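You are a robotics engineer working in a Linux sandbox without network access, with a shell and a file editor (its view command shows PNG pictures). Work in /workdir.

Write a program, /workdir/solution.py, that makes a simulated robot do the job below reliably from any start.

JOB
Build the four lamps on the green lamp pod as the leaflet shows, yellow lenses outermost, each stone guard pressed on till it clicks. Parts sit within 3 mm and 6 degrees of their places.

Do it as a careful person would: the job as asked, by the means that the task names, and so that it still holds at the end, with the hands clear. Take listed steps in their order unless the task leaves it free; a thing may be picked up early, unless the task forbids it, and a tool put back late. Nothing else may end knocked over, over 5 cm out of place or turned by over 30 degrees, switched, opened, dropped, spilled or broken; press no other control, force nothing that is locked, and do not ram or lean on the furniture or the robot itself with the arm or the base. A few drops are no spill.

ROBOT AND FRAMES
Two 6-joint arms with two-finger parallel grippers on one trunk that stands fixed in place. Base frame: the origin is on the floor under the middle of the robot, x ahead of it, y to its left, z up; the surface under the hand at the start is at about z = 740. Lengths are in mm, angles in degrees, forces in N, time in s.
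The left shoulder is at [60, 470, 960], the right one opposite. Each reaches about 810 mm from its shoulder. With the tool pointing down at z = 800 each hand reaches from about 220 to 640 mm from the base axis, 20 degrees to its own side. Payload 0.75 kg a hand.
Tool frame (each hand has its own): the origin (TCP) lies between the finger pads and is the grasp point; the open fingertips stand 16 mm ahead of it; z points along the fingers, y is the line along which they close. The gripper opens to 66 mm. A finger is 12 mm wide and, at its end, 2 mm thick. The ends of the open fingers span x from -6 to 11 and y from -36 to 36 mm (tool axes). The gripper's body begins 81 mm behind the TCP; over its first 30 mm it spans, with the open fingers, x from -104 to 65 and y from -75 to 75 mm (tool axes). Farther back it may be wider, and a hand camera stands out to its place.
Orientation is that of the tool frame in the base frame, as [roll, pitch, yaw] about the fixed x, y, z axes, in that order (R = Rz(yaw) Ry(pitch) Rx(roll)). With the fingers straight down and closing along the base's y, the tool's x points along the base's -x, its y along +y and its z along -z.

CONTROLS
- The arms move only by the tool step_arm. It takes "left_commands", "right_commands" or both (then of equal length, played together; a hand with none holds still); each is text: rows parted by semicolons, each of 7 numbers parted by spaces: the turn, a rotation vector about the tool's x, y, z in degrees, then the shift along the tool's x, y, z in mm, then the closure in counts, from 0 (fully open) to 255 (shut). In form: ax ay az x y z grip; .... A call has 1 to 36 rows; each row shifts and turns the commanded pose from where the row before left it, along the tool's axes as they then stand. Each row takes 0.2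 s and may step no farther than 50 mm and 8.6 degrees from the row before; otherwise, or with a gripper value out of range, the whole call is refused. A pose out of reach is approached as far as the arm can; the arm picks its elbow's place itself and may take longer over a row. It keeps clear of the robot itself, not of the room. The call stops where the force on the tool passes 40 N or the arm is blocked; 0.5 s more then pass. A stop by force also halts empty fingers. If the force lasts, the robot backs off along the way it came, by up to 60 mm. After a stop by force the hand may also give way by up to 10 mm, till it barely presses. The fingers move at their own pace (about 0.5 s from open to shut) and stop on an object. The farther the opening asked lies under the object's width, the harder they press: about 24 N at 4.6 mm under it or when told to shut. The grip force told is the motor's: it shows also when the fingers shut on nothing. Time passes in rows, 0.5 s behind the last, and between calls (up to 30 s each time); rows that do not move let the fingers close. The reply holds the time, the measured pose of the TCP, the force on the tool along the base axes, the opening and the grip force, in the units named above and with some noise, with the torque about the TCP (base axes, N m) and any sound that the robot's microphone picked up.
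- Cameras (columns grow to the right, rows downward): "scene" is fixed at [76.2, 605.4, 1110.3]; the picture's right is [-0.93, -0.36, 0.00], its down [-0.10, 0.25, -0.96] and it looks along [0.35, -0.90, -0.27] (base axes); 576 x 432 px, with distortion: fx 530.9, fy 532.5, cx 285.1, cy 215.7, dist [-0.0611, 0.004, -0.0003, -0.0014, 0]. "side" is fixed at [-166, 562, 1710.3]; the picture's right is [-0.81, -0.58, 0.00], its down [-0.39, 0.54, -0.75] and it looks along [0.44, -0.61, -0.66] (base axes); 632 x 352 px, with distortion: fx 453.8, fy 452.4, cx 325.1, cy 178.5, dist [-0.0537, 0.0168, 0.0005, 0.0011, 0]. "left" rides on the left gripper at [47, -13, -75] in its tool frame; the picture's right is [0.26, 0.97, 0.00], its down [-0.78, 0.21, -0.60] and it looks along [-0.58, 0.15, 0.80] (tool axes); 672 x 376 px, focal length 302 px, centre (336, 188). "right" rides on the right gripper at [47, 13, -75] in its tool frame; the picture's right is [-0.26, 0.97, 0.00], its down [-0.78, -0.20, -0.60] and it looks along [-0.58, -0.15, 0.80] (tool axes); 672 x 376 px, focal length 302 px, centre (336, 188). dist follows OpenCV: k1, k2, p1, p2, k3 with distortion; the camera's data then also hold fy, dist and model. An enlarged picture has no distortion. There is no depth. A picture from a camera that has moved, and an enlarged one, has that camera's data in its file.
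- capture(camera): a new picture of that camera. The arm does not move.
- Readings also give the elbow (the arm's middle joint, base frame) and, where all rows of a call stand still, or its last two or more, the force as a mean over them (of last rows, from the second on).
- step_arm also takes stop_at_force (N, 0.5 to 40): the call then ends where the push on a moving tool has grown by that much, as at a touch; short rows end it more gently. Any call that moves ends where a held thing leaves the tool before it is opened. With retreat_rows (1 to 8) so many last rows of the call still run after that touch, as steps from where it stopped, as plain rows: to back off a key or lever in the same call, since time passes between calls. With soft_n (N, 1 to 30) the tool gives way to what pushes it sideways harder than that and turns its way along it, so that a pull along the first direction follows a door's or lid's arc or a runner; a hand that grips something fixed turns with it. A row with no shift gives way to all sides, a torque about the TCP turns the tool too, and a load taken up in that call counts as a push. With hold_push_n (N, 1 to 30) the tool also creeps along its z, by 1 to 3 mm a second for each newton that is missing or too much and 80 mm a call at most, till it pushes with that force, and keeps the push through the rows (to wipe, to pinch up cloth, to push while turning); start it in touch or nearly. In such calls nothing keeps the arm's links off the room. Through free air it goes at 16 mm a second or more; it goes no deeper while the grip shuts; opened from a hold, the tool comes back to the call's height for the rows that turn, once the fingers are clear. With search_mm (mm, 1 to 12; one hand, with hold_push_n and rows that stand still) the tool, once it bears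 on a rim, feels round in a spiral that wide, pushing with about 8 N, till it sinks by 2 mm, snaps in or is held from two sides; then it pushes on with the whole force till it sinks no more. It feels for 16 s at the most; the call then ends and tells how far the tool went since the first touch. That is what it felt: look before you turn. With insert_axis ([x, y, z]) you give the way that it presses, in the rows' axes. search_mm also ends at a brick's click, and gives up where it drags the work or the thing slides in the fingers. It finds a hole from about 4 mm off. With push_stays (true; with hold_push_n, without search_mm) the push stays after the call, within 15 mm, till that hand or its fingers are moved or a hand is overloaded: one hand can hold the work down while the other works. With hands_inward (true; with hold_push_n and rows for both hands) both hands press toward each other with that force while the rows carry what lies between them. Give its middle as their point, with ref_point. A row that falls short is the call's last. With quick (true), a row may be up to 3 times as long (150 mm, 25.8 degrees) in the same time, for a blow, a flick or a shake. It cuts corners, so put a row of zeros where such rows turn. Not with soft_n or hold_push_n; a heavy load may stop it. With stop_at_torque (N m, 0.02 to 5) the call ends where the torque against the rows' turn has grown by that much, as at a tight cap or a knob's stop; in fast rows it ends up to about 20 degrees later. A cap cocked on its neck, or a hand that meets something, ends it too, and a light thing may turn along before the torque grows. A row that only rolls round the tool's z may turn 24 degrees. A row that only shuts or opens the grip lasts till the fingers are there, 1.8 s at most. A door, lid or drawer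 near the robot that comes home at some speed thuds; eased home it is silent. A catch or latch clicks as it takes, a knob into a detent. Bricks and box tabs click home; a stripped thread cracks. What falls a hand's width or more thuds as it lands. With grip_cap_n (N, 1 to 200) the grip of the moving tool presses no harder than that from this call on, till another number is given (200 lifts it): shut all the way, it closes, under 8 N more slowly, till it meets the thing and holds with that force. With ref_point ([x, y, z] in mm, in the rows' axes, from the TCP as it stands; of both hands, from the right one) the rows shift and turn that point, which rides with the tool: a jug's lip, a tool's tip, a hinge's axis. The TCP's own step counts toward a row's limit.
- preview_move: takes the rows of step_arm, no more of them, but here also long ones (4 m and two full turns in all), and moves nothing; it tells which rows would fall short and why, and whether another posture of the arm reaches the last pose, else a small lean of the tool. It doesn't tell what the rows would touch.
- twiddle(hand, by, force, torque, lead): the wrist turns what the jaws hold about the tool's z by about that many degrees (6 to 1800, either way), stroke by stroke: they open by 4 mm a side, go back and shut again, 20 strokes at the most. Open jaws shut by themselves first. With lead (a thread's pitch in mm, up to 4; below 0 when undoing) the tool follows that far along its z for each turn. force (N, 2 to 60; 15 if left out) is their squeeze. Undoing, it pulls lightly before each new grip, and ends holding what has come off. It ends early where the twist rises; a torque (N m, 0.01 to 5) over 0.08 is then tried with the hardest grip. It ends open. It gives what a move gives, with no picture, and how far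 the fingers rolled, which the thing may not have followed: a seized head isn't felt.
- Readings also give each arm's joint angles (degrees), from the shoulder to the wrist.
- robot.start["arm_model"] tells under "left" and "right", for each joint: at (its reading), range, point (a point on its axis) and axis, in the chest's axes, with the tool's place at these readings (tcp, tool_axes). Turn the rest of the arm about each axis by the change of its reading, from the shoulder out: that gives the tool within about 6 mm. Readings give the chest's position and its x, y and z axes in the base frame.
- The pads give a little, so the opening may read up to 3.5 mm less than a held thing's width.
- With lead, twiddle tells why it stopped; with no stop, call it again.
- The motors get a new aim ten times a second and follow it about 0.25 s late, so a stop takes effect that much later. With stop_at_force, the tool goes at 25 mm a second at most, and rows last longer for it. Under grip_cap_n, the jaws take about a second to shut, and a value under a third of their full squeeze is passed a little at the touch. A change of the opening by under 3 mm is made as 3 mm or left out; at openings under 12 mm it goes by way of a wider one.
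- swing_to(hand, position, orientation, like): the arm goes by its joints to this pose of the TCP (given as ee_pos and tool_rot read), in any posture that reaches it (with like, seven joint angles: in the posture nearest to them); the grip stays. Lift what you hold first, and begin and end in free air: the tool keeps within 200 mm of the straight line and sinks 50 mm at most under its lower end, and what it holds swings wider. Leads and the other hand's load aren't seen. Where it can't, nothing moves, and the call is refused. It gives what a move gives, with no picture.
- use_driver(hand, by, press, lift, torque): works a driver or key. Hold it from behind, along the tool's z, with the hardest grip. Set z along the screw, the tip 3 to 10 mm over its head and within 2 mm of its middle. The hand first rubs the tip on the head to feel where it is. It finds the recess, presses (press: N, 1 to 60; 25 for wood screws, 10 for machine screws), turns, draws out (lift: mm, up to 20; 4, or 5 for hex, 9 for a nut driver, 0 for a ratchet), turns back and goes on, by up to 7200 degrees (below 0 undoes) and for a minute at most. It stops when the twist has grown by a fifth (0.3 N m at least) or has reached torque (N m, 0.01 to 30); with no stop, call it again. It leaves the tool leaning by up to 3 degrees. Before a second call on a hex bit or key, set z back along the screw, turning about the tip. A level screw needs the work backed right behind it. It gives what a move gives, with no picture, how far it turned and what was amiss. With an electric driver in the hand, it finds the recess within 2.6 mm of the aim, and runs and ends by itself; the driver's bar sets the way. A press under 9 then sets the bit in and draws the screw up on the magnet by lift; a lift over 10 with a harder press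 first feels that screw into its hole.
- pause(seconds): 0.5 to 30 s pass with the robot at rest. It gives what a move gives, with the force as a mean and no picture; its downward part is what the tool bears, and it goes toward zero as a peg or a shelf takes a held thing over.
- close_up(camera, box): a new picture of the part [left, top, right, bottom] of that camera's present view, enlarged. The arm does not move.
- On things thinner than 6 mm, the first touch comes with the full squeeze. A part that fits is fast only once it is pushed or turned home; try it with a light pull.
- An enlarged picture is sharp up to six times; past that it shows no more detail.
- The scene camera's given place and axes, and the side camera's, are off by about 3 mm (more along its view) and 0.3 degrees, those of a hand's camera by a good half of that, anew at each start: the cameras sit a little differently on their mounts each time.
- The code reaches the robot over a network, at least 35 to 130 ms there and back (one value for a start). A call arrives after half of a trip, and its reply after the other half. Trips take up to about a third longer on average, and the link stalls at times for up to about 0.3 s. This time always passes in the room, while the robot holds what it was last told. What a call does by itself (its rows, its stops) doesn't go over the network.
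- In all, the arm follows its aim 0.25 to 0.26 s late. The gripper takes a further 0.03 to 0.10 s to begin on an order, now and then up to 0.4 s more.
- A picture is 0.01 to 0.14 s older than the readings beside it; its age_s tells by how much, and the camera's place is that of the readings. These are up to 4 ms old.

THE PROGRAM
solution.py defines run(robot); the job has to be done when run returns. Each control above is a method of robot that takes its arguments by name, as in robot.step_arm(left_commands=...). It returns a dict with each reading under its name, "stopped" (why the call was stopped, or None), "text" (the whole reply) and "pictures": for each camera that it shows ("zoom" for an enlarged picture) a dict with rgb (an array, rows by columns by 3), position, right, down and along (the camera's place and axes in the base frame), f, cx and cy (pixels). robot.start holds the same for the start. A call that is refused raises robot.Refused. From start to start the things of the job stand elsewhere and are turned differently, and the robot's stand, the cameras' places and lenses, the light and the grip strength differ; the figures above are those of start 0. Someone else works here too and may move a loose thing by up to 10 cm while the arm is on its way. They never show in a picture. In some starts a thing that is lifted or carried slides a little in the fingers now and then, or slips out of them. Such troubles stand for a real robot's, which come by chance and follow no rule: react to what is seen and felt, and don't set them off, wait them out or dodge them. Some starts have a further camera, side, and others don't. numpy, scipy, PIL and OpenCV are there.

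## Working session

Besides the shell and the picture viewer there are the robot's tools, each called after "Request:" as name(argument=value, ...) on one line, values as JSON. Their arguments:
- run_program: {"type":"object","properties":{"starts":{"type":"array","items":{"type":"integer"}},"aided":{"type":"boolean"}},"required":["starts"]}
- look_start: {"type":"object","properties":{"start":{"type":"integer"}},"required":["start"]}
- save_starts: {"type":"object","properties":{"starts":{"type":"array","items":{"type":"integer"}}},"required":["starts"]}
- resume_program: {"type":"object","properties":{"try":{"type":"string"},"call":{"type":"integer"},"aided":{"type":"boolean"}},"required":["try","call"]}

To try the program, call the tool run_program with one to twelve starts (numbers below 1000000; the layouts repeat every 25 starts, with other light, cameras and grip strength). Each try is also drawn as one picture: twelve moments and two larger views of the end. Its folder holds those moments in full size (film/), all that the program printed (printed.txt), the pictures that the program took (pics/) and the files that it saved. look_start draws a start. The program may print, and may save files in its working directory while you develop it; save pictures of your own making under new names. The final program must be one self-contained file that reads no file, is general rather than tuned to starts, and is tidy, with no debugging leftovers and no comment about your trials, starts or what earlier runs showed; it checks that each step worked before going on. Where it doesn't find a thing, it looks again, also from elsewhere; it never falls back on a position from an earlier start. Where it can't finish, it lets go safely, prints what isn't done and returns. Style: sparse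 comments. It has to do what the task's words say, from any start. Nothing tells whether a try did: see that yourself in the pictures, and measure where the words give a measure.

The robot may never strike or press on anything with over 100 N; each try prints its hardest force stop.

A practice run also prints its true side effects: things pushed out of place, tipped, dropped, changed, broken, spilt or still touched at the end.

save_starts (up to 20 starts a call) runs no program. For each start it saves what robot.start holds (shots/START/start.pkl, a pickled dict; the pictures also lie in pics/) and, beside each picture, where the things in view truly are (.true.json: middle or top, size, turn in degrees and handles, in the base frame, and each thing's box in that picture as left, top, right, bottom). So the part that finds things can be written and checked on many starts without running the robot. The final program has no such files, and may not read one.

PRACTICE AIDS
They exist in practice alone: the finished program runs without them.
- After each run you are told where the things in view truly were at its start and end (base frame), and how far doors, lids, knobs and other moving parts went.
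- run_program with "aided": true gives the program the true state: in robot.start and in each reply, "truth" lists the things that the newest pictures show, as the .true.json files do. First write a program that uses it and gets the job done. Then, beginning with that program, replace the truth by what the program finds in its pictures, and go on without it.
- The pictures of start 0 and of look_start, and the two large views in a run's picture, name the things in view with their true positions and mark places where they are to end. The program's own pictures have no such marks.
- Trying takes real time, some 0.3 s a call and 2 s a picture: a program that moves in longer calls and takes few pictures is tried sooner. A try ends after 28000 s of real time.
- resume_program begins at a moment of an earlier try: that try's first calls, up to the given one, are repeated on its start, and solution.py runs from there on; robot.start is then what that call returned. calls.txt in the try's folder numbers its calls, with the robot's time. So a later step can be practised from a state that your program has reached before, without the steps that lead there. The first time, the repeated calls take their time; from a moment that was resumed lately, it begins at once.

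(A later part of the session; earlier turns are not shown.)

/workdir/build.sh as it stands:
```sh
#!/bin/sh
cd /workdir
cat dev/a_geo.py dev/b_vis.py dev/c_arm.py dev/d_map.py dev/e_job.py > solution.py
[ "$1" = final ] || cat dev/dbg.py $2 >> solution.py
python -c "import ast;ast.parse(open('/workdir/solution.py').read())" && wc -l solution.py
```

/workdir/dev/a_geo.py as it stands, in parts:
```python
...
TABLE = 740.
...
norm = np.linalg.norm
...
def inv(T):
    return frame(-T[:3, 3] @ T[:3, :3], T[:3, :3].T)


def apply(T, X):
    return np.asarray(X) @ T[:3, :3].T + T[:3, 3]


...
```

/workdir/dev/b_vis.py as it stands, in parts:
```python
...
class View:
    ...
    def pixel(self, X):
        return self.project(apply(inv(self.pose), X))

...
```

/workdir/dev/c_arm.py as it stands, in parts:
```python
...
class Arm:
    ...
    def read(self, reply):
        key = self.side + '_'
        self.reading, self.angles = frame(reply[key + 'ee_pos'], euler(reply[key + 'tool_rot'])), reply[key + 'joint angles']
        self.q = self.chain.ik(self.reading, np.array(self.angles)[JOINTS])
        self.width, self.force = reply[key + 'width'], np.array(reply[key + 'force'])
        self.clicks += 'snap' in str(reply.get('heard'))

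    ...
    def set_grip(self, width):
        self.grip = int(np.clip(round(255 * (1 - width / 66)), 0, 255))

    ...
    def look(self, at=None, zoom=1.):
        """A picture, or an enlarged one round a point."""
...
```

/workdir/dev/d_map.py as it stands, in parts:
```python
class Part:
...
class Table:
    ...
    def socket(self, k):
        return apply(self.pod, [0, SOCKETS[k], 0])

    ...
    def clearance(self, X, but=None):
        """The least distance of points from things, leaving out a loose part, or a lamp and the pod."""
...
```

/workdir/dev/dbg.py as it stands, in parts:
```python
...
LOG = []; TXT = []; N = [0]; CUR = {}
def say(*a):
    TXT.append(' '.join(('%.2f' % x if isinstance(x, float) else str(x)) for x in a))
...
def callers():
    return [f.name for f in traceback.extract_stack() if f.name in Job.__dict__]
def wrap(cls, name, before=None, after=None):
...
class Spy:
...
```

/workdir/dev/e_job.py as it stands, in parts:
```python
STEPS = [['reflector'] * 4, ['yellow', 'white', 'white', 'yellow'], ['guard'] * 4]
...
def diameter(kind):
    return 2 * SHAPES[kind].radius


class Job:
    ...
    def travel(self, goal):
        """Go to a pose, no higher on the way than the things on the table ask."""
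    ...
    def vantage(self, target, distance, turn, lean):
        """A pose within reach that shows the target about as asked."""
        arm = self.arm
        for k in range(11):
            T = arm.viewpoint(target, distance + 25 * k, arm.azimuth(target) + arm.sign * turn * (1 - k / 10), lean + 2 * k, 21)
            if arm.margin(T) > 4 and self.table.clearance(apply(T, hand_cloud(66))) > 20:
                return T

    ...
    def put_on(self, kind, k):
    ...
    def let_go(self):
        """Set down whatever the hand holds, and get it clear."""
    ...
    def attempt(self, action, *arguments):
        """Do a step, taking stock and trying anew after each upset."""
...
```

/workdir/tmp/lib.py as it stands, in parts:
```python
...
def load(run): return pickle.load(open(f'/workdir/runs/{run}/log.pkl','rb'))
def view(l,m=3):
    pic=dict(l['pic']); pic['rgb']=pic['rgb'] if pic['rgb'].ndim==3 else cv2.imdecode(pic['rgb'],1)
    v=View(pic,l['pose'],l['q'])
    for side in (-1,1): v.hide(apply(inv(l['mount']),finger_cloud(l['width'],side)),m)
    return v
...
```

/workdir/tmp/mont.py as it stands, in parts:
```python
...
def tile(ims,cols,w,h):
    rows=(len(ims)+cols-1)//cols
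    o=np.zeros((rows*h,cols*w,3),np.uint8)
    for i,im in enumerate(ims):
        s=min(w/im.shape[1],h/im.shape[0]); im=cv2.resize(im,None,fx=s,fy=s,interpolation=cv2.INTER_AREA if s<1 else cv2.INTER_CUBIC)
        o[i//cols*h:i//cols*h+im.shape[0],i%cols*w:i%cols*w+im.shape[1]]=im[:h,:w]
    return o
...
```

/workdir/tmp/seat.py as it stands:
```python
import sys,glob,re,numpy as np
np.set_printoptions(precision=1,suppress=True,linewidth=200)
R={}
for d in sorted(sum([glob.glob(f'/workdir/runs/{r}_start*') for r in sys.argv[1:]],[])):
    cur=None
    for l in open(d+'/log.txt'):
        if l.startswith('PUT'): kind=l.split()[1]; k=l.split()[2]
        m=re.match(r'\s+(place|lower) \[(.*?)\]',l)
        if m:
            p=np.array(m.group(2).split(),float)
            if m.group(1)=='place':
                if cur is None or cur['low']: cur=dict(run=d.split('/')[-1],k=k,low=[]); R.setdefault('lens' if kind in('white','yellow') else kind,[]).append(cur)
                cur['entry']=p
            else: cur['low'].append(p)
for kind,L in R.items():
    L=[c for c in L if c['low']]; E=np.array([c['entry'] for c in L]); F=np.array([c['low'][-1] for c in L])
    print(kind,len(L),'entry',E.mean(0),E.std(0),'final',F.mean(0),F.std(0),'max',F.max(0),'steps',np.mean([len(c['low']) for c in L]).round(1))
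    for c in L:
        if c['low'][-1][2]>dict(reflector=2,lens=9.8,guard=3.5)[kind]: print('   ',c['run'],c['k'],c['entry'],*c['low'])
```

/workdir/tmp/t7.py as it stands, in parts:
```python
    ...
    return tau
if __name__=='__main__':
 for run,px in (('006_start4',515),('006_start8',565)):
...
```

```bash
cd /workdir && python tmp/sum.py 025; python tmp/seat.py 025 | tail -30; cat runs/025_start1/printed.txt | head
```

```text
== 025_start1 12 puts, last PUT guard 0 snaps 4 pod moved [5, 21, -1] END call 379 t 691 relays 0 
    reflector 3 : again #16 place [ 465.6 -163.6  759.6] tilt 0.1 cov 0.90 0.23
    reflector 1 : held moved [-1.1  0.  -3.9  0.1 -0.1  0. ] #24 [20. 43. 38. 67. 66. 47. 38. 22. 26.]
== 025_start5 12 puts, last PUT guard 0 snaps 4 pod moved [4, 12, 1] END call 393 t 660 relays 1 left
    reflector 0 : held moved [ 0.2  0.1 -5.6 -0.6 -0.5  0. ] #36 [23. 28. 19. 35. 54. 34. 27. 22. 19.]
== 025_start7 13 puts, last PUT guard 0 snaps 4 pod moved [9, 17, 1] END call 432 t 782 relays 2 left
    yellow 0 : UPSET the hand did not reach its place call 221
== 025_start9 12 puts, last PUT guard 0 snaps 4 pod moved [2, 9, 0] END call 354 t 613 relays 0 
== 025_start10 12 puts, last PUT guard 0 snaps 4 pod moved [5, 20, 0] END call 369 t 666 relays 0 
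== 025_start13 12 puts, last PUT guard 0 snaps 4 pod moved [8, 18, 0] END call 382 t 730 relays 1 left
== 025_start14 12 puts, last PUT guard 0 snaps 4 pod moved [7, 7, 1] END call 378 t 661 relays 1 left
== 025_start16 13 puts, last PUT guard 0 snaps 4 pod moved [8, 15, -1] END call 433 t 708 relays 1 left
    reflector 2 : UPSET the reflector is not where it was call 57
    yellow 0 : state askew
    guard 1 : again #82 place [ 472.7 -151.9  759.8] tilt 0.2 cov 0.68 0.26
reflector 33 entry [-0.2  0.2  8.2] [0.8 0.4 0.9] final [0.8 0.4 0.6] [1.2 0.4 1.6] max [3.1 1.1 8. ] steps 4.1
    025_start1 3 [ 0.9 -0.2 10.1] [2.5 0.1 9.1] [3.1 0.1 8.6] [3.2 0.  8.5] [2.3 0.5 8. ]
    025_start1 3 [ 0.2 -0.8  7.7] [ 0.3 -0.2  6.1] [ 1.1 -0.5  5.4] [ 1.4 -0.5  5.1] [ 2.7 -0.3  4.3] [ 3.1 -0.3  3.5] [ 3.1 -0.2  3. ] [ 2.7 -0.1  2.9] [2.5 0.  2.6]
    025_start13 2 [0.4 0.5 8.1] [0.2 0.6 6.3] [0.6 0.3 5.4] [0.3 0.4 3.9] [2.5 0.5 3.2] [2.9 0.5 3. ] [2.8 0.5 2.8]
lens 32 entry [ 0.3  0.4 11.6] [0.9 0.3 0.6] final [2.1 0.5 8.3] [0.8 0.4 0.8] max [ 3.6  1.4 10.1] steps 2.7
    025_start16 0 [-3.6  0.6 11.5] [-0.1  0.5 11.2] [-0.1  0.4 10.2] [-0.   0.5 10.1]
guard 33 entry [ 0.7  0.3 13. ] [0.7 0.4 0.6] final [2.7 0.6 2.5] [1.1 0.4 1.8] max [ 4.8  1.5 12.1] steps 5.6
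    025_start16 1 [ 2.3  0.2 12.9] [ 2.6  0.3 12.5] [ 3.4  0.3 12.1]
```

```bash
cd /workdir && for s in 1 10 13 9; do echo == $s; grep PUT runs/025_start$s/log.txt | sed 's/call.*pod//; s/ t .*//' | tr '\n' ' '; echo; done; sed -n '/PUT guard 2/,/PUT guard 1/p' runs/025_start1/log.txt; grep -B12 -A3 UPSET runs/025_start7/log.txt
```

```text
== 1
PUT reflector 3  [ 465.  -163.2   -0.4] PUT reflector 2  [ 467.  -161.5   -0.4] PUT reflector 1  [ 466.6 -159.6   -0.4] PUT reflector 0  [ 464.8 -158.    -0.4] PUT yellow 3  [ 464.3 -157.7   -1. ] PUT white 2  [ 466.  -156.4   -1. ] PUT white 1  [ 465.8 -155.    -1. ] PUT yellow 0  [ 464.8 -154.3   -1. ] PUT guard 3  [ 466.4 -153.3   -1.8] PUT guard 2  [ 467.4 -150.    -1.8] PUT guard 1  [ 470.2 -144.8   -1.8] PUT guard 0  [ 469.8 -142.6   -1.8] 
== 10
PUT reflector 3  [ 520.5 -150.5    0.6] PUT reflector 2  [ 517.6 -151.8    0.6] PUT reflector 1  [ 520.  -149.     0.6] PUT reflector 0  [ 518.3 -144.6    0.6] PUT yellow 3  [ 518.4 -145.6    1.3] PUT white 2  [ 520.9 -143.3    1.3] PUT white 1  [ 520.1 -141.2    1.3] PUT yellow 0  [ 521.1 -139.4    1.3] PUT guard 3  [ 523.1 -137.7    0.2] PUT guard 2  [ 522.3 -137.8    0.2] PUT guard 1  [ 523.8 -134.     0.2] PUT guard 0  [ 525.9 -130.2    0.2] 
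== 13
PUT reflector 3  [ 569.8 -161.3    0.1] PUT reflector 2  [ 569.2 -160.6    0.1] PUT reflector 1  [ 570.7 -158.2    0.1] PUT reflector 0  [ 570.1 -158.9    0.1] PUT yellow 3  [ 570.  -160.2    1.1] PUT white 2  [ 573.1 -156.1    1.1] PUT white 1  [ 572.7 -153.8    1.1] PUT yellow 0  [ 572.9 -153.     1.1] PUT guard 3  [ 574.2 -152.4   -0.1] PUT guard 2  [ 576.3 -148.8   -0.1] PUT guard 1  [ 575.4 -146.    -0.1] PUT guard 0  [ 577.4 -143.5   -0.1] 
== 9
PUT reflector 3  [ 522.4 -169.2   -0.6] PUT reflector 2  [ 521.9 -168.8   -0.6] PUT reflector 1  [ 521.4 -168.3   -0.6] PUT reflector 0  [ 522.6 -167.6   -0.6] PUT yellow 3  [ 521.3 -168.7    1.4] PUT white 2  [ 524.7 -166.     1.4] PUT white 1  [ 523.5 -165.     1.4] PUT yellow 0  [ 521.7 -164.2    1.4] PUT guard 3  [ 523.8 -163.5   -0.3] PUT guard 2  [ 524.8 -163.    -0.3] PUT guard 1  [ 524.7 -160.9   -0.3] PUT guard 0  [ 524.3 -160.1   -0.3] 
PUT guard 2 call 277 pod [ 467.4 -150.    -1.8] t 446
   #58 aim_at white [ 467.7 -122.5  766. ] tilt 0.2 cov 0.99 1.00
  pick right guard [ 314.6 -188.7  741.3] turn 0 lean 4
   #59 pick guard [ 316.2 -190.6  740.1] tilt 0.5 cov 0.72 1.00
   grasped 40.00 [-2.7  0.  -1.   0.1  0.5  0.1] sag [-0.  -1.1 -0.5  0.1  0.1 -0.2]
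  place turn -0 [ 467.7 -122.5  759.5] pod [ 466.8 -149.5]
       place [-14.   -3.2  24.9] [-8.7 -0.6  1.5] 40.00 1
   held moved [-0.5 -0.   0.8 -0.2  0.9  0. ] #60 [13. 42. 27. 53. 52. 52. 24. 27. 13.]
   #60 place [ 467.  -150.6  759.6] tilt 0.2 cov 0.77 0.25
       place [-7.5 -1.8 22.5] [-10.1  -0.4   1.3] 40.00 1
       place [-2.4  0.9 16.7] [-10.5  -0.5   1.8] 40.00 1
       place [ 0.8  0.8 13. ] [-11.   -1.2   1.7] 40.00 1
       lower [ 1.5  0.9 10.3] [-8.6 -1.   3. ] 40.00 1
       lower [ 2.1  0.9 10.1] [-10.8   0.1   6.7] 40.00 1
       lower [2.4 0.4 9.2] [-4.5 -1.   8.5] 40.00 1
       lower [1.9 0.5 5.2] [-11.   -0.2   1.7] 40.00 1
       lower [2.7 0.6 4.6] [-11.3  -0.6   4.7] 40.00 1
       lower [3.2 0.3 4.3] [-12.2  -0.4   7. ] 40.00 1
       lower [4.8 0.4 2. ] [ 0.9 -0.4  6.6] 40.00 1
       lower [4.8 0.4 1.9] [-5.1  0.2  7.3] 40.00 1
   #61 inspect guard [ 471.  -117.9  759.9] tilt 0.2 cov 0.53 1.00
   #61 inspect guard [ 470.9 -117.9  760. ] tilt 0.3 cov 0.53 1.00
  state seated
       press [ 3.7  2.3 26.1] [-12.4  -0.5   1.1] 33.90 1
       press [ 4.5  2.4 22. ] [-12.   -0.7   6.8] 33.90 1
       press [ 5.1  2.3 21.6] [-9.1 -0.2 13.3] 33.90 1
   !! call 311 ['press'] {'heard': 'snap'}
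       press [ 4.7  1.9 20.6] [-1.5 -1.3 17.4] 33.90 2
       press [ 4.6  2.2 20.9] [-11.6  -0.4   2.1] 33.90 2
       press [ 3.4  2.3 47.3] [-0.9 -1.1 -5.2] 33.90 2
PUT guard 1 call 313 pod [ 470.2 -144.8   -1.8] t 534
  state seated
PUT yellow 0 call 200 pod [ 565.5 -140.9    1.7] t 322
   #44 spot_pod [ 299.1  131.9 1052.4] tilt 173.3 cov 1.00 1.00
   #46 see_pod [ 582.8 -136.   758.3] tilt 0.4 cov 0.82 1.00
   #47 see_pod [ 552.8 -151.9  764.2] tilt 1.1 cov 0.83 1.00
   #48 see_pod [ 562.5 -142.7  760.1] tilt 0.1 cov 0.86 1.00
   #49 see_pod [ 567.1 -141.9  760.6] tilt 0.4 cov 0.86 1.00
   #50 see_pod [ 568.7 -144.3  759.6] tilt 0.5 cov 0.82 0.99
   #51 see_pod [ 566.3 -141.7  759.8] tilt 0.1 cov 0.81 0.99
 calibrated left [-0.4 -0.2  1.3  0.2 -0.9 -2.9] 6 [ 565.5 -140.9  760.     0.     0.     1.7]
  pick left yellow [591.7  75.9 738.4] turn 0 lean 20
   #52 pick yellow [593.2  73.7 741.4] tilt 0.8 cov 0.98 1.00
UPSET the hand did not reach its place call 221
   #53 see_pod [ 565.8 -141.1  759.7] tilt 0.8 cov 0.85 0.90
 survey g(470,-200) g(422,-271) y(591,76) g(523,7) g(436,-420)
PUT yellow 0 call 244 pod [ 565.8 -141.1    0.8] t 382
```

```bash
cd /workdir && ls shots | head -3; python - <<'E'
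import json,glob
f=glob.glob('/workdir/shots/0/pics/*left.true.json')+glob.glob('/workdir/shots/0/*left.true.json')
print(f); d=json.load(open(f[0])); print(json.dumps(d)[:900])
E
cat tmp/lib.py tmp/s5.py; ls runs/024_start0; tail -30 runs/024_start0/log.txt | cut -c1-200 | head -12; grep -n "left the tool" -B8 runs/024_start0/log.txt | cut -c1-200 | head -20
```

```text
0
1
10
['/workdir/shots/0/pics/000_left.true.json']
{"time_s": 0.0, "things": [{"name": "reflector", "centre": [334.0, -108.0, 746.0], "size": [30.0, 30.0, 13.0], "yaw": -87.0, "tilt": 0, "foot_top_z": [740.0, 753.0]}, {"name": "yellow lamp lens", "centre": [446.0, -280.0, 746.0], "size": [35.0, 35.0, 11.0], "yaw": 95.0, "tilt": 0, "foot_top_z": [740.0, 751.0], "box": [0, 38, 16, 75]}, {"name": "reflector", "centre": [566.0, 116.0, 746.0], "size": [30.0, 30.0, 13.0], "yaw": -74.0, "tilt": 0, "foot_top_z": [740.0, 753.0], "box": [361, 223, 385, 245]}, {"name": "white lamp lens", "centre": [520.0, 15.0, 746.0], "size": [35.0, 35.0, 11.0], "yaw": -176.0, "tilt": 0, "foot_top_z": [740.0, 751.0], "box": [292, 178, 322, 205]}, {"name": "reflector", "centre": [414.0, -141.0, 746.0], "size": [30.0, 30.0, 13.0], "yaw": -99.0, "tilt": 0, "foot_top_z": [740.0, 753.0], "box": [138, 43, 181, 83]}, {"name": "white lamp lens", "centre": [410.0, -74.0, 7
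import sys,glob
for f in ('a_geo','b_vis','c_arm','d_map','e_job','dbg'): exec(open(f'/workdir/dev/{f}.py').read())
sys.path[:0]=['/workdir/tmp']; from mont import tile
def load(run): return pickle.load(open(f'/workdir/runs/{run}/log.pkl','rb'))
def view(l,m=3):
    pic=dict(l['pic']); pic['rgb']=pic['rgb'] if pic['rgb'].ndim==3 else cv2.imdecode(pic['rgb'],1)
    v=View(pic,l['pose'],l['q'])
    for side in (-1,1): v.hide(apply(inv(l['mount']),finger_cloud(l['width'],side)),m)
    return v
def crop(im,v,T,r=130):
    u=(v.project(apply(T,[0,0,8]))*2).astype(int); r=int(v.f/T[2,3]*27*2); return cv2.getRectSubPix(im,(2*r,2*r),(float(u[0]),float(u[1])))

import json
KIND={'reflector':'reflector','yellow lamp lens':'yellow','white lamp lens':'white','stone guard':'guard'}
def truth(s):
    T={}
    for f in glob.glob(f'/workdir/shots/{s%25}/pics/*.true.json'):
        t=json.load(open(f))
        for x in (t if isinstance(t,list) else t['things']):
            if x['name'] in KIND: T[tuple(x['centre'])]=KIND[x['name']]
    return [(k,np.array(p)) for p,k in T.items()]
# python tmp/s5.py RUN sel... ; sel = index or tag
exec(open('/workdir/tmp/lib.py').read())
import types
ims=[]
for a in sys.argv[1:]:
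    if 'start' in a: L=load(a); run_=a; continue
    for n,l in enumerate(L):
        if 'pic' in l and (a==str(n) or a==l['tag'] or ('-' in a and int(a.split('-')[0])<=n<=int(a.split('-')[1]))):
            v=view(l); im=draw(v,*[types.SimpleNamespace(**f) for f in l['fits']]); cv2.putText(im,'%s #%d %s'%(run_[9:],n,l['tag']),(10,50),0,1.6,(255,255,255),3); ims.append(im)
n=len(ims); cols=1 if n==1 else 2 if n<=6 else 3 if n<=12 else 4; w=[0,1100,700,560,450][cols]
cv2.imwrite('/workdir/tmp/a.png',tile(ims,cols,w,int(w*.56)))
calls.txt
film
film.png
log.pkl
log.txt
pics
printed.txt
solution.py
   held moved [ 0.2  0.  -0.9 -0.   0.  -0. ]
   #101 aim_at reflector [ 506.2 -124.7  759.9] tilt 0.0 cov 0.32 0.70
   #102 see_held white [ 496.6 -134.8  830. ] tilt 32.1 cov 0.63 0.79
   held moved [  2.    0.2  -2.3  -0.1 -20.4  -0. ]
   #102 aim_at reflector [ 526.9 -121.6  760. ] tilt 0.0 cov 0.40 0.11
UPSET lamp 3 is not where it was call 332
  set_down [ 420.  -132.2  740. ] turn 0
   #103 see_held white [ 420.6 -132.8  765.3] tilt 0.2 cov 0.61 0.79
   held moved [ 0.  -0.1  0.1  0.  -0.   0. ]
   #104 see_pod [ 506.7 -151.6  759.6] tilt 0.5 cov 0.50 0.94
 survey g(369,-441) y(270,-34) g(538,-366) g(320,-216) g(283,-155) w(416,-132)
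PUT white 2 call 359 pod [ 506.7 -151.6    1.6] t 431
137-PUT white 2 call 194 pod [ 506.2 -152.     1.2] t 251
138-  pick right white [399.3 -68.3 739. ] turn 0 lean 4
139-   #56 pick white [400.8 -68.5 740. ] tilt 0.2 cov 1.00 1.00
140-   grasped 33.90 [-1.7  0.  -1.8  0.1  0.3 -0.1] sag [ 0.  -1.4  0.3  0.1 -0.8  0.1]
141-  place turn 0 [ 505.6 -125.   760. ]
142-   #57 see_held white [ 505.3 -130.7  807. ] tilt 11.8 cov 0.89 0.82
143-   held moved [ 0.4  0.1 -0.7  0.   0.2 -0. ]
144-   #57 aim_at reflector [ 506.  -124.6  759.8] tilt 0.1 cov 0.59 0.67
145:   !! call 204 ['place'] {'stopped': 'stopped in row 4 (right hand): the held thing left the tool; the commanded pose is now the measured one', 'stopped in row 4 (right hand)': 'the held thing lef
146:UPSET the right arm stopped: stopped in row 4 (right hand): the held thing left the tool; the commanded pose is now the measured one call 204
```

```bash
cd /workdir && cat > dev/inject.py <<'E'


# ---- drop injection (practice only)
import random
DROP = dict(rows=None, p=.5, left=99, span=(3, 42), kinds=None)
def true_parts(reply):
    t = reply.get('truth') or []
    t = t['things'] if isinstance(t, dict) else t
    names = {'reflector': 'reflector', 'yellow lamp lens': 'yellow', 'white lamp lens': 'white', 'stone guard': 'guard'}
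    return [(names[x['name']], np.array(x['centre']), x['tilt']) for x in t if x['name'] in names]
plain_getattr = Spy.__getattr__
def spy_getattr(self, name):
    call = plain_getattr(self, name)
    def shot(**k):
        r = call(**k); CUR['truth'] = true_parts(r); return r
    if name in ('capture', 'close_up'): return shot
    if name != 'step_arm': return call
    def step(**k):
        (key, text), = k.items(); rows = text.split(';'); A = CUR['job'].arm
        if DROP['rows'] is None or not A.kind or A.grip < 255: return call(**k)
        if 'lower' in callers(): DROP['rows'] = None; return call(**k)
        i = DROP['rows']
        if i >= len(rows): DROP['rows'] -= len(rows); return call(**k)
        DROP['rows'] = None; DROP['left'] -= 1
        g = int(255 * (1 - (diameter(A.kind) + 7) / 66))
        rows = rows[:i] + [r.rsplit(' ', 1)[0] + ' %d' % g for r in rows[i:i + 2]]
        call(**{key: ';'.join(rows)})
        r = dict(call(**{key: '0 0 0 0 0 0 255'})); r['stopped'] = 'injected drop in ' + '/'.join(callers()[-2:])
        return r
    return step
Spy.__getattr__ = spy_getattr
def arm_drop(r, J, *a):
    DROP['rows'] = random.randint(*DROP['span']) if DROP['left'] > 0 and random.random() < DROP['p'] and (not DROP['kinds'] or J.arm.kind in DROP['kinds']) else None
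plain_trace = trace
def trace():
    plain_trace()
    wrap(Job, '__init__', lambda J, robot: (CUR.update(job=J), random.seed(str(robot.start['left_ee_pos']))))
    wrap(Job, 'grasp', after=arm_drop)
    wrap(Arm, 'look', after=lambda v, *a, **k: LOG[v.n].update(truth=CUR.get('truth')))
E
cat > dev/x2.py <<'E'

def study(self, kind, near):
    arm = self.arm
    arm.set_grip(66)
    self.travel(self.vantage(np.r_[near[:2], 750], 300, 0, 0)); arm.look()
    known = [p.p for p in self.table.parts] + [self.table.socket(k) for k in range(4) if self.table.tops[k] == kind] + CUR.setdefault('lost', [])
    cand = [t for t in CUR['truth'] if t[0] == kind and all(norm((t[1] - p)[:2]) > 14 for p in known)]
    if not cand: say('DROPPED', kind, 'not in view'); return
    _, c, tl = min(cand, key=lambda t: norm((t[1] - near)[:2]))
    say('DROPPED', kind, 'from', near, 'to', c, 'tilt', tl, 'pod', apply(inv(self.table.pod), c), '#%d' % len(LOG))
    for d, turn, lean in ((170, -45, 20), (170, 30, 20), (160, 0, -10), (170, -5, 40)):
        T = self.vantage(c, d, turn, lean)
        if T is not None:
            self.travel(T); v = arm.look(c, 2); LOG[v.n].update(stray=(kind, c, tl), tops=list(self.table.tops), pod=self.table.pod.copy(), parts=[(p.kind, p.p) for p in self.table.parts])
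    if tl < 3 and c[2] < 752 and self.table.clearance(np.r_[c[:2], 745][None]) > 25:
        self.table.parts.append(Part(kind, np.r_[c[:2], TABLE])); return True
    CUR['lost'].append(c)
    if c[2] < 760: self.table.parts.append(Part('guard' if kind != 'guard' else 'white', np.r_[c[:2], TABLE])); self.table.parts[-1].misses = 99
Job.study = study
def build(self):
    self.attempt(self.use, self.right)
    self.attempt(self.survey)
    for kinds in STEPS:
        for k in (3, 2, 1, 0):
            for n in range(3):
                DROP['p'] = 0 if n == 2 or (kinds[k] == 'reflector' and (n == 1 or k > 1)) else 1
                try:
                    self.begun = None
                    self.put_on(kinds[k], k); break
                except Upset as e:
                    arm = self.arm
                    near = (arm.pose @ arm.held)[:3, 3] if arm.kind else None
                    try:
                        self.let_go()
                        if 'injected' not in str(e) or not self.study(kinds[k], near): break
                    except Upset: break
Job.build = build
E
cat dev/inject.py dev/x2.py > tmp/extra.py && ./build.sh x tmp/extra.py
```

```text
1386 solution.py
```

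Request:
run_program(starts=[9,10,1,13], aided=true)

```text
start 9: the program ran to its end; ended at 837 s after 458 calls; force stops 0; side effects: none; picture: runs/026_start9/film.png
truly, at the start (base frame, mm): reflector middle [384.0, 67.0, 746.0], turned -23.0 degrees; yellow lamp lens middle [285.0, -36.0, 746.0], turned -113.0 degrees; reflector middle [417.0, -66.0, 746.0], turned 174.0 degrees; white lamp lens middle [480.0, -6.0, 746.0], turned 110.0 degrees; reflector middle [501.0, 59.0, 746.0], turned 7.0 degrees; white lamp lens middle [272.0, -169.0, 746.0], turned -169.0 degrees; reflector middle [377.0, 5.0, 746.0], turned -77.0 degrees; yellow lamp lens middle [400.0, -225.0, 746.0], turned -87.0 degrees; stone guard middle [513.0, -336.0, 750.0], turned 133.0 degrees; stone guard middle [425.0, -288.0, 750.0], turned -169.0 degrees; stone guard middle [365.0, -453.0, 750.0], turned -1.0 degrees; stone guard middle [363.0, -384.0, 750.0], turned 122.0 degrees; red terminal middle [417.0, 145.0, 767.0], turned -90.0 degrees; lamp pod middle [515.0, -160.0, 755.0], turned -90.0 degrees; black terminal middle [463.0, 145.0, 767.0], turned -90.0 degrees; terminal board middle [462.0, 145.0, 746.0], turned -90.0 degrees
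truly, at the end (base frame, mm): reflector middle [521.0, -183.0, 766.0], turned -50.0 degrees; yellow lamp lens middle [471.0, -83.0, 746.0], turned 45.0 degrees; reflector middle [523.0, -75.0, 766.0], turned 175.0 degrees; white lamp lens middle [515.0, -200.0, 773.0], turned 59.0 degrees; reflector middle [372.0, 42.0, 746.0], turned 13.0 degrees; white lamp lens middle [522.0, -128.0, 772.0], turned -152.0 degrees; reflector middle [522.0, -128.0, 766.0], turned -93.0 degrees; yellow lamp lens middle [526.0, -243.0, 768.0], turned -101.0 degrees; stone guard middle [521.0, -336.0, 750.0], turned -139.0 degrees; stone guard middle [534.0, -139.0, 779.0], turned -123.0 degrees; stone guard middle [365.0, -451.0, 750.0], turned -1.0 degrees; stone guard middle [479.0, -265.0, 750.0], turned 122.0 degrees; lamp pod middle [522.0, -156.0, 755.0], turned -91.0 degrees; leaflet middle [733.0, -163.0, 873.0], turned -82.0 degrees; cell strap middle [325.0, 340.0, 749.0], turned -90.0 degrees; cell board middle [405.0, 340.0, 746.0], turned -90.0 degrees

start 10: the program ran to its end; ended at 465 s after 262 calls; force stops 0; side effects: none; picture: runs/026_start10/film.png
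truly, at the start (base frame, mm): reflector middle [254.0, -85.0, 746.0], turned -88.0 degrees; yellow lamp lens middle [423.0, -262.0, 746.0], turned -149.0 degrees; reflector middle [327.0, -48.0, 746.0], turned 7.0 degrees; white lamp lens middle [509.0, -376.0, 746.0], turned -9.0 degrees; reflector middle [277.0, 52.0, 746.0], turned 124.0 degrees; white lamp lens middle [434.0, -130.0, 746.0], turned -25.0 degrees; reflector middle [384.0, 41.0, 746.0], turned 164.0 degrees; yellow lamp lens middle [363.0, -148.0, 746.0], turned -104.0 degrees; stone guard middle [449.0, 0.0, 750.0], turned -179.0 degrees; stone guard middle [298.0, -166.0, 750.0], turned 73.0 degrees; stone guard middle [468.0, -486.0, 750.0], turned 33.0 degrees; stone guard middle [401.0, -338.0, 750.0], turned 101.0 degrees; red terminal middle [417.0, 145.0, 767.0], turned -90.0 degrees; black terminal middle [463.0, 145.0, 767.0], turned -90.0 degrees; terminal board middle [462.0, 145.0, 746.0], turned -90.0 degrees; cell link middle [509.0, 145.0, 766.0], turned -90.0 degrees
truly, at the end (base frame, mm):

start 1: the program ran to its end; ended at 533 s after 287 calls; force stops 0; side effects: none; picture: runs/026_start1/film.png
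truly, at the start (base frame, mm): reflector middle [457.0, 48.0, 746.0], turned 140.0 degrees; yellow lamp lens middle [240.0, 20.0, 746.0], turned 155.0 degrees; reflector middle [413.0, -17.0, 746.0], turned 20.0 degrees; white lamp lens middle [354.0, -473.0, 746.0], turned 163.0 degrees; reflector middle [344.0, 1.0, 746.0], turned -83.0 degrees; white lamp lens middle [214.0, -244.0, 746.0], turned 48.0 degrees; reflector middle [260.0, 93.0, 746.0], turned -140.0 degrees; yellow lamp lens middle [256.0, -72.0, 746.0], turned -59.0 degrees; stone guard middle [487.0, -457.0, 750.0], turned -55.0 degrees; stone guard middle [380.0, -85.0, 750.0], turned 14.0 degrees; stone guard middle [279.0, -269.0, 750.0], turned -177.0 degrees; stone guard middle [316.0, -188.0, 750.0], turned 173.0 degrees; red terminal middle [367.0, 145.0, 767.0], turned -90.0 degrees; black terminal middle [413.0, 145.0, 767.0], turned -90.0 degrees; cell link middle [459.0, 145.0, 766.0], turned -90.0 degrees; terminal board middle [412.0, 145.0, 746.0], turned -90.0 degrees
truly, at the end (base frame, mm): reflector middle [458.0, -251.0, 772.0], turned 118.0 degrees; yellow lamp lens middle [240.0, 20.0, 746.0], turned 155.0 degrees; reflector middle [465.0, -131.0, 766.0], turned 7.0 degrees; white lamp lens middle [458.0, -145.0, 774.0], turned -163.0 degrees; reflector middle [465.0, -78.0, 766.0], turned -98.0 degrees; white lamp lens middle [281.0, -205.0, 746.0], turned 53.0 degrees; reflector middle [411.0, -74.0, 746.0], turned 171.0 degrees; yellow lamp lens middle [456.0, -105.0, 779.0], turned -81.0 degrees; stone guard middle [487.0, -457.0, 750.0], turned -55.0 degrees; stone guard middle [376.0, -86.0, 750.0], turned 14.0 degrees; stone guard middle [277.0, -266.0, 750.0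], turned -177.0 degrees; stone guard middle [380.0, -178.0, 750.0], turned 167.0 degrees; lamp pod middle [465.0, -158.0, 755.0], turned -90.0 degrees; green cell middle [355.0, 453.0, 759.0], turned -90.0 degrees; green cell middle [355.0, 407.0, 759.0], turned -90.0 degrees; green cell middle [355.0, 361.0, 759.0], turned -90.0 degrees

start 13: the program ran to its end; ended at 819 s after 430 calls; force stops 0; side effects: none; picture: runs/026_start13/film.png
truly, at the start (base frame, mm): reflector middle [376.0, 21.0, 746.0], turned 98.0 degrees; yellow lamp lens middle [471.0, -245.0, 746.0], turned -149.0 degrees; reflector middle [395.0, -127.0, 746.0], turned -68.0 degrees; white lamp lens middle [311.0, -159.0, 746.0], turned 69.0 degrees; reflector middle [474.0, 21.0, 746.0], turned -146.0 degrees; white lamp lens middle [465.0, -160.0, 746.0], turned 125.0 degrees; reflector middle [402.0, 115.0, 746.0], turned -40.0 degrees; yellow lamp lens middle [545.0, -4.0, 746.0], turned -35.0 degrees; stone guard middle [412.0, -338.0, 750.0], turned -66.0 degrees; stone guard middle [370.0, -472.0, 750.0], turned 40.0 degrees; stone guard middle [464.0, -69.0, 750.0], turned -175.0 degrees; stone guard middle [555.0, -471.0, 750.0], turned 82.0 degrees; red terminal middle [467.0, 145.0, 767.0], turned -90.0 degrees; black terminal middle [513.0, 145.0, 767.0], turned -90.0 degrees; green cell middle [455.0, 227.0, 759.0], turned -90.0 degrees; terminal board middle [512.0, 145.0, 746.0], turned -90.0 degrees
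truly, at the end (base frame, mm): reflector middle [571.0, -135.0, 766.0], turned 68.0 degrees; yellow lamp lens middle [495.0, -124.0, 746.0], turned -57.0 degrees; reflector middle [572.0, -80.0, 766.0], turned -74.0 degrees; white lamp lens middle [475.0, -192.0, 746.0], turned 157.0 degrees; reflector middle [572.0, -188.0, 766.0], turned -168.0 degrees; white lamp lens middle [561.0, -158.0, 773.0], turned 126.0 degrees; reflector middle [572.0, -243.0, 766.0], turned -75.0 degrees; yellow lamp lens middle [502.0, -271.0, 747.0], turned -50.0 degrees; stone guard middle [559.0, -103.0, 777.0], turned -35.0 degrees; stone guard middle [513.0, -307.0, 755.0], turned -168.0 degrees; stone guard middle [464.0, -69.0, 750.0], turned -175.0 degrees; stone guard middle [522.0, -191.0, 761.0], turned 95.0 degrees; lamp pod middle [571.0, -161.0, 755.0], turned -90.0 degrees; leaflet middle [732.0, -172.0, 873.0], turned -94.0 degrees; cell strap middle [375.0, 340.0, 749.0], turned -90.0 degrees; green cell middle [455.0, 361.0, 759.0], turned -90.0 degrees
```

```bash
cd /workdir && for s in 9 10 1 13; do echo == $s; grep -E "DROPPED|UPSET" runs/026_start$s/log.txt | sed 's/UPSET the right arm stopped: injected drop in//' | cut -c1-150 | tr '\n' ' ' | sed 's/\(#[0-9]*\) /\1\n/g'; echo; done
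```

```text
== 9
 place/travel call 87 DROPPED reflector from [407.5  41.  791.3] to [380.  67. 746.] tilt 0 pod [-144.1  233.4  -14. ] #25
UPSET the left arm stopped: injected drop in choose/set_down call 154 DROPPED reflector from [381.1  29.7 739.1] to [372.  42. 746.] tilt 0 pod [-149.9  207.9  -14. ] #48
 put_on/place call 186 DROPPED yellow from [520.6 -88.7 775.6] to [469. -89. 748.] tilt 7 pod [-52.8  78.1 -12. ] #55
 place/travel call 208 DROPPED white from [ 488.3 -162.3  791.5] to [ 424. -137.  746.] tilt 0 pod [-96.5  29.7 -14. ] #61
 place/travel call 230 DROPPED white from [ 500.1 -161.9  792.2] to [ 455. -146.  746.] tilt 0 pod [-65.5  21.2 -14. ] #67
 put_on/place call 274 DROPPED white from [ 511.5 -202.5  788.1] to [ 504. -204.  773.] tilt 27 pod [-16.3 -38.4  13. ] #77
 put_on/pick call 295 DROPPED yellow from [ 407.4 -230.   766.7] to [ 407. -219.  746.] tilt 0 pod [-112.7  -54.4  -14. ] #83
 put_on/pick call 317 DROPPED yellow from [ 412.3 -224.2  755.7] to [ 408. -217.  746.] tilt 0 pod [-111.7  -52.5  -14. ] #89
UPSET the grip on the yellow lens missed call 362  place/travel call 375 DROPPED guard from [ 529.7 -226.8  798.9] to [ 521. -336.  750.] tilt 180 pod [   2.5 -171.7  -10. ] #100
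 put_on/pick call 397 DROPPED guard from [ 372.  -456.9  758.7] to [ 365. -451.  750.] tilt 0 pod [-153.6 -288.9  -10. ] #106
 put_on/place call 421 DROPPED guard from [ 514.5 -146.   786.6] to [ 534. -139.  779.] tilt 30 pod [11.9 25.1 19. ] #112
 place/travel call 443 DROPPED guard from [ 505.9 -236.2  791.5] to [ 479. -265.  750.] tilt 0 pod [ -48.3 -101.1  -10. ] #118
UPSET lamp 1 does not look as it should call 456 
== 10
 place/travel call 100 DROPPED reflector from [405.   27.9 790.2] to [383.  45. 746.] tilt 0 pod [-136.4  195.   -14. ] #27
UPSET the grip on the reflector missed call 143  place/travel call 156 DROPPED yellow from [ 466.5 -192.4  789.9] to [ 470. -193.  746.] tilt 174 pod [-50.6 -43.3 -14. ] #39
 place/travel call 178 DROPPED white from [ 507.3 -143.9  796.5] to [ 501. -194.  773.] tilt 29 pod [-19.9 -44.7  13. ] #45
UPSET lamp 2 does not look as it should call 191  place/travel call 205 DROPPED yellow not in view  put_on/pick call 222 DROPPED guard not in view  place/travel call 238 DROPPED guard not in view UPSET lamp 2 does not look as it should call 245  put_on/pick call 257 DROPPED guard not in view 
== 1
 place/travel call 87 DROPPED reflector from [ 436.3 -121.4  791.6] to [411. -74. 746.] tilt 0 pod [-55.3  87.4 -14. ] #24
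 put_on/place call 110 DROPPED reflector from [ 461.6 -246.7  783.4] to [ 458. -251.  772.] tilt 22 pod [ -7.  -89.6  12. ] #30
 put_on/place call 133 DROPPED yellow from [ 459.4 -103.6  793.6] to [ 456. -105.  779.] tilt 0 pod [-9.6 57.5 19. ] #36
 place/travel call 156 DROPPED white from [ 412.6 -404.1  779. ] to [ 391. -407.  746.] tilt 0 pod [ -73.3 -246.   -14. ] #42
 put_on/place call 179 DROPPED white from [ 458.  -143.8  783.8] to [ 458. -145.  774.] tilt 30 pod [-7.8 16.5 14. ] #48
 place/travel call 201 DROPPED white from [ 332.6 -211.3  782. ] to [ 282. -204.  746.] tilt 0 pod [-183.4  -43.4  -14. ] #54
UPSET lamp 1 does not look as it should call 226 UPSET lamp 4 does not look as it should call 230 UPSET lamp 3 does not look as it should call 234  put_on/pick call 246 DROPPED guard from [ 280.1 -269.8  758.4] to [ 277. -266.  750.] tilt 0 pod [-187.9 -105.3  -10. ] #69
 put_on/place call 273 DROPPED guard not in view UPSET lamp 1 does not look as it should call 285 
== 13
 put_on/pick call 87 DROPPED reflector from [478.4  20.5 767.4] to [476.  25. 746.] tilt 0 pod [-93.4 183.8 -14. ] #26
 place/travel call 133 DROPPED reflector from [538.6 -73.5 792.2] to [512. -24. 746.] tilt 0 pod [-57.8 134.2 -14. ] #36
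 place/travel call 180 DROPPED yellow from [ 557.8 -106.1  795.2] to [ 495. -124.  746.] tilt 180 pod [-76.8  33.3 -14. ] #46
 put_on/place call 203 DROPPED white from [ 561.8 -144.2  788.4] to [ 559. -151.  773.] tilt 26 pod [-12.4   5.9  13. ] #52
 place/travel call 226 DROPPED white from [ 556.8 -209.8  794.2] to [ 475. -192.  746.] tilt 180 pod [-96.2 -34.9 -14. ] #58
UPSET the left arm stopped: injected drop in choose/set_down call 277 DROPPED yellow from [ 400.9 -103.   739.8] to [358. -49. 746.] tilt 0 pod [-212.7  108.6  -14. ] #80
 put_on/place call 302 DROPPED yellow from [ 561.3 -243.3  785.3] to [ 554. -246.  774.] tilt 30 pod [-17.2 -89.5  14. ] #86
 put_on/pick call 323 DROPPED guard from [ 559.2 -469.7  764.3] to [ 553. -469.  750.] tilt 0 pod [ -19.5 -311.7  -10. ] #92
 put_on/place call 347 DROPPED guard from [562.7 -84.9 784.6] to [ 559. -103.  777.] tilt 21 pod [-12.4  54.   17. ] #98
UPSET lamp 3 does not look as it should call 360  put_on/pick call 372 DROPPED guard from [ 375.5 -471.4  771.9] to [ 366. -469.  750.] tilt 0 pod [-211.3 -306.3  -10. ] #105
 place/travel call 395 DROPPED guard from [ 562.7 -211.   797.2] to [ 522. -191.  761.] tilt 90 pod [-54.5 -28.6   1. ] #111
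 put_on/place call 419 DROPPED guard from [ 566.  -252.   780.7] to [ 513. -307.  755.] tilt 166 pod [ -64.2 -144.4   -5. ] #117
```

```bash
cd /workdir && cat > tmp/st1.py <<'E'
exec(open('/workdir/tmp/lib.py').read())
def strays(runs):
    out=[]
    for r in runs:
        L=load(r); last=None
        for n,l in enumerate(L):
            if 'stray' in l:
                if last is None or n-last>1: out.append(dict(run=r,n=n,kind=l['stray'][0],c=l['stray'][1],tilt=l['stray'][2],ls=[],over=L[n-1]))
                out[-1]['ls'].append(l); last=n
    return out
if __name__=='__main__':
    S=strays(['026_start9','026_start10','026_start1','026_start13'])
    sel=[s for s in S if s['tilt']>float(sys.argv[1]) and s['tilt']<float(sys.argv[2])]
    ims=[]
    for s in sel:
        for l in (s['ls']+s['ls'])[:4]:
            v=view(l); u=v.pixel(s['c']); r=int(v.f/apply(inv(v.pose),s['c'])[2]*40)
            im=cv2.resize(cv2.getRectSubPix(v.raw[:,:,::-1].copy(),(2*r,2*r),(float(u[0]),float(u[1]))),(200,200)); cv2.putText(im,'%s#%d %s %d'%(s['run'][9:],s['n'],s['kind'][0],s['tilt']),(4,16),0,.5,(255,255,255),1); ims.append(im)
    cv2.imwrite('/workdir/tmp/a.png',tile(ims,8,200,200))
E
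python tmp/st1.py 60 181; cp tmp/a.png tmp/b.png; python tmp/st1.py 3 60
```

```text
(no output)
```

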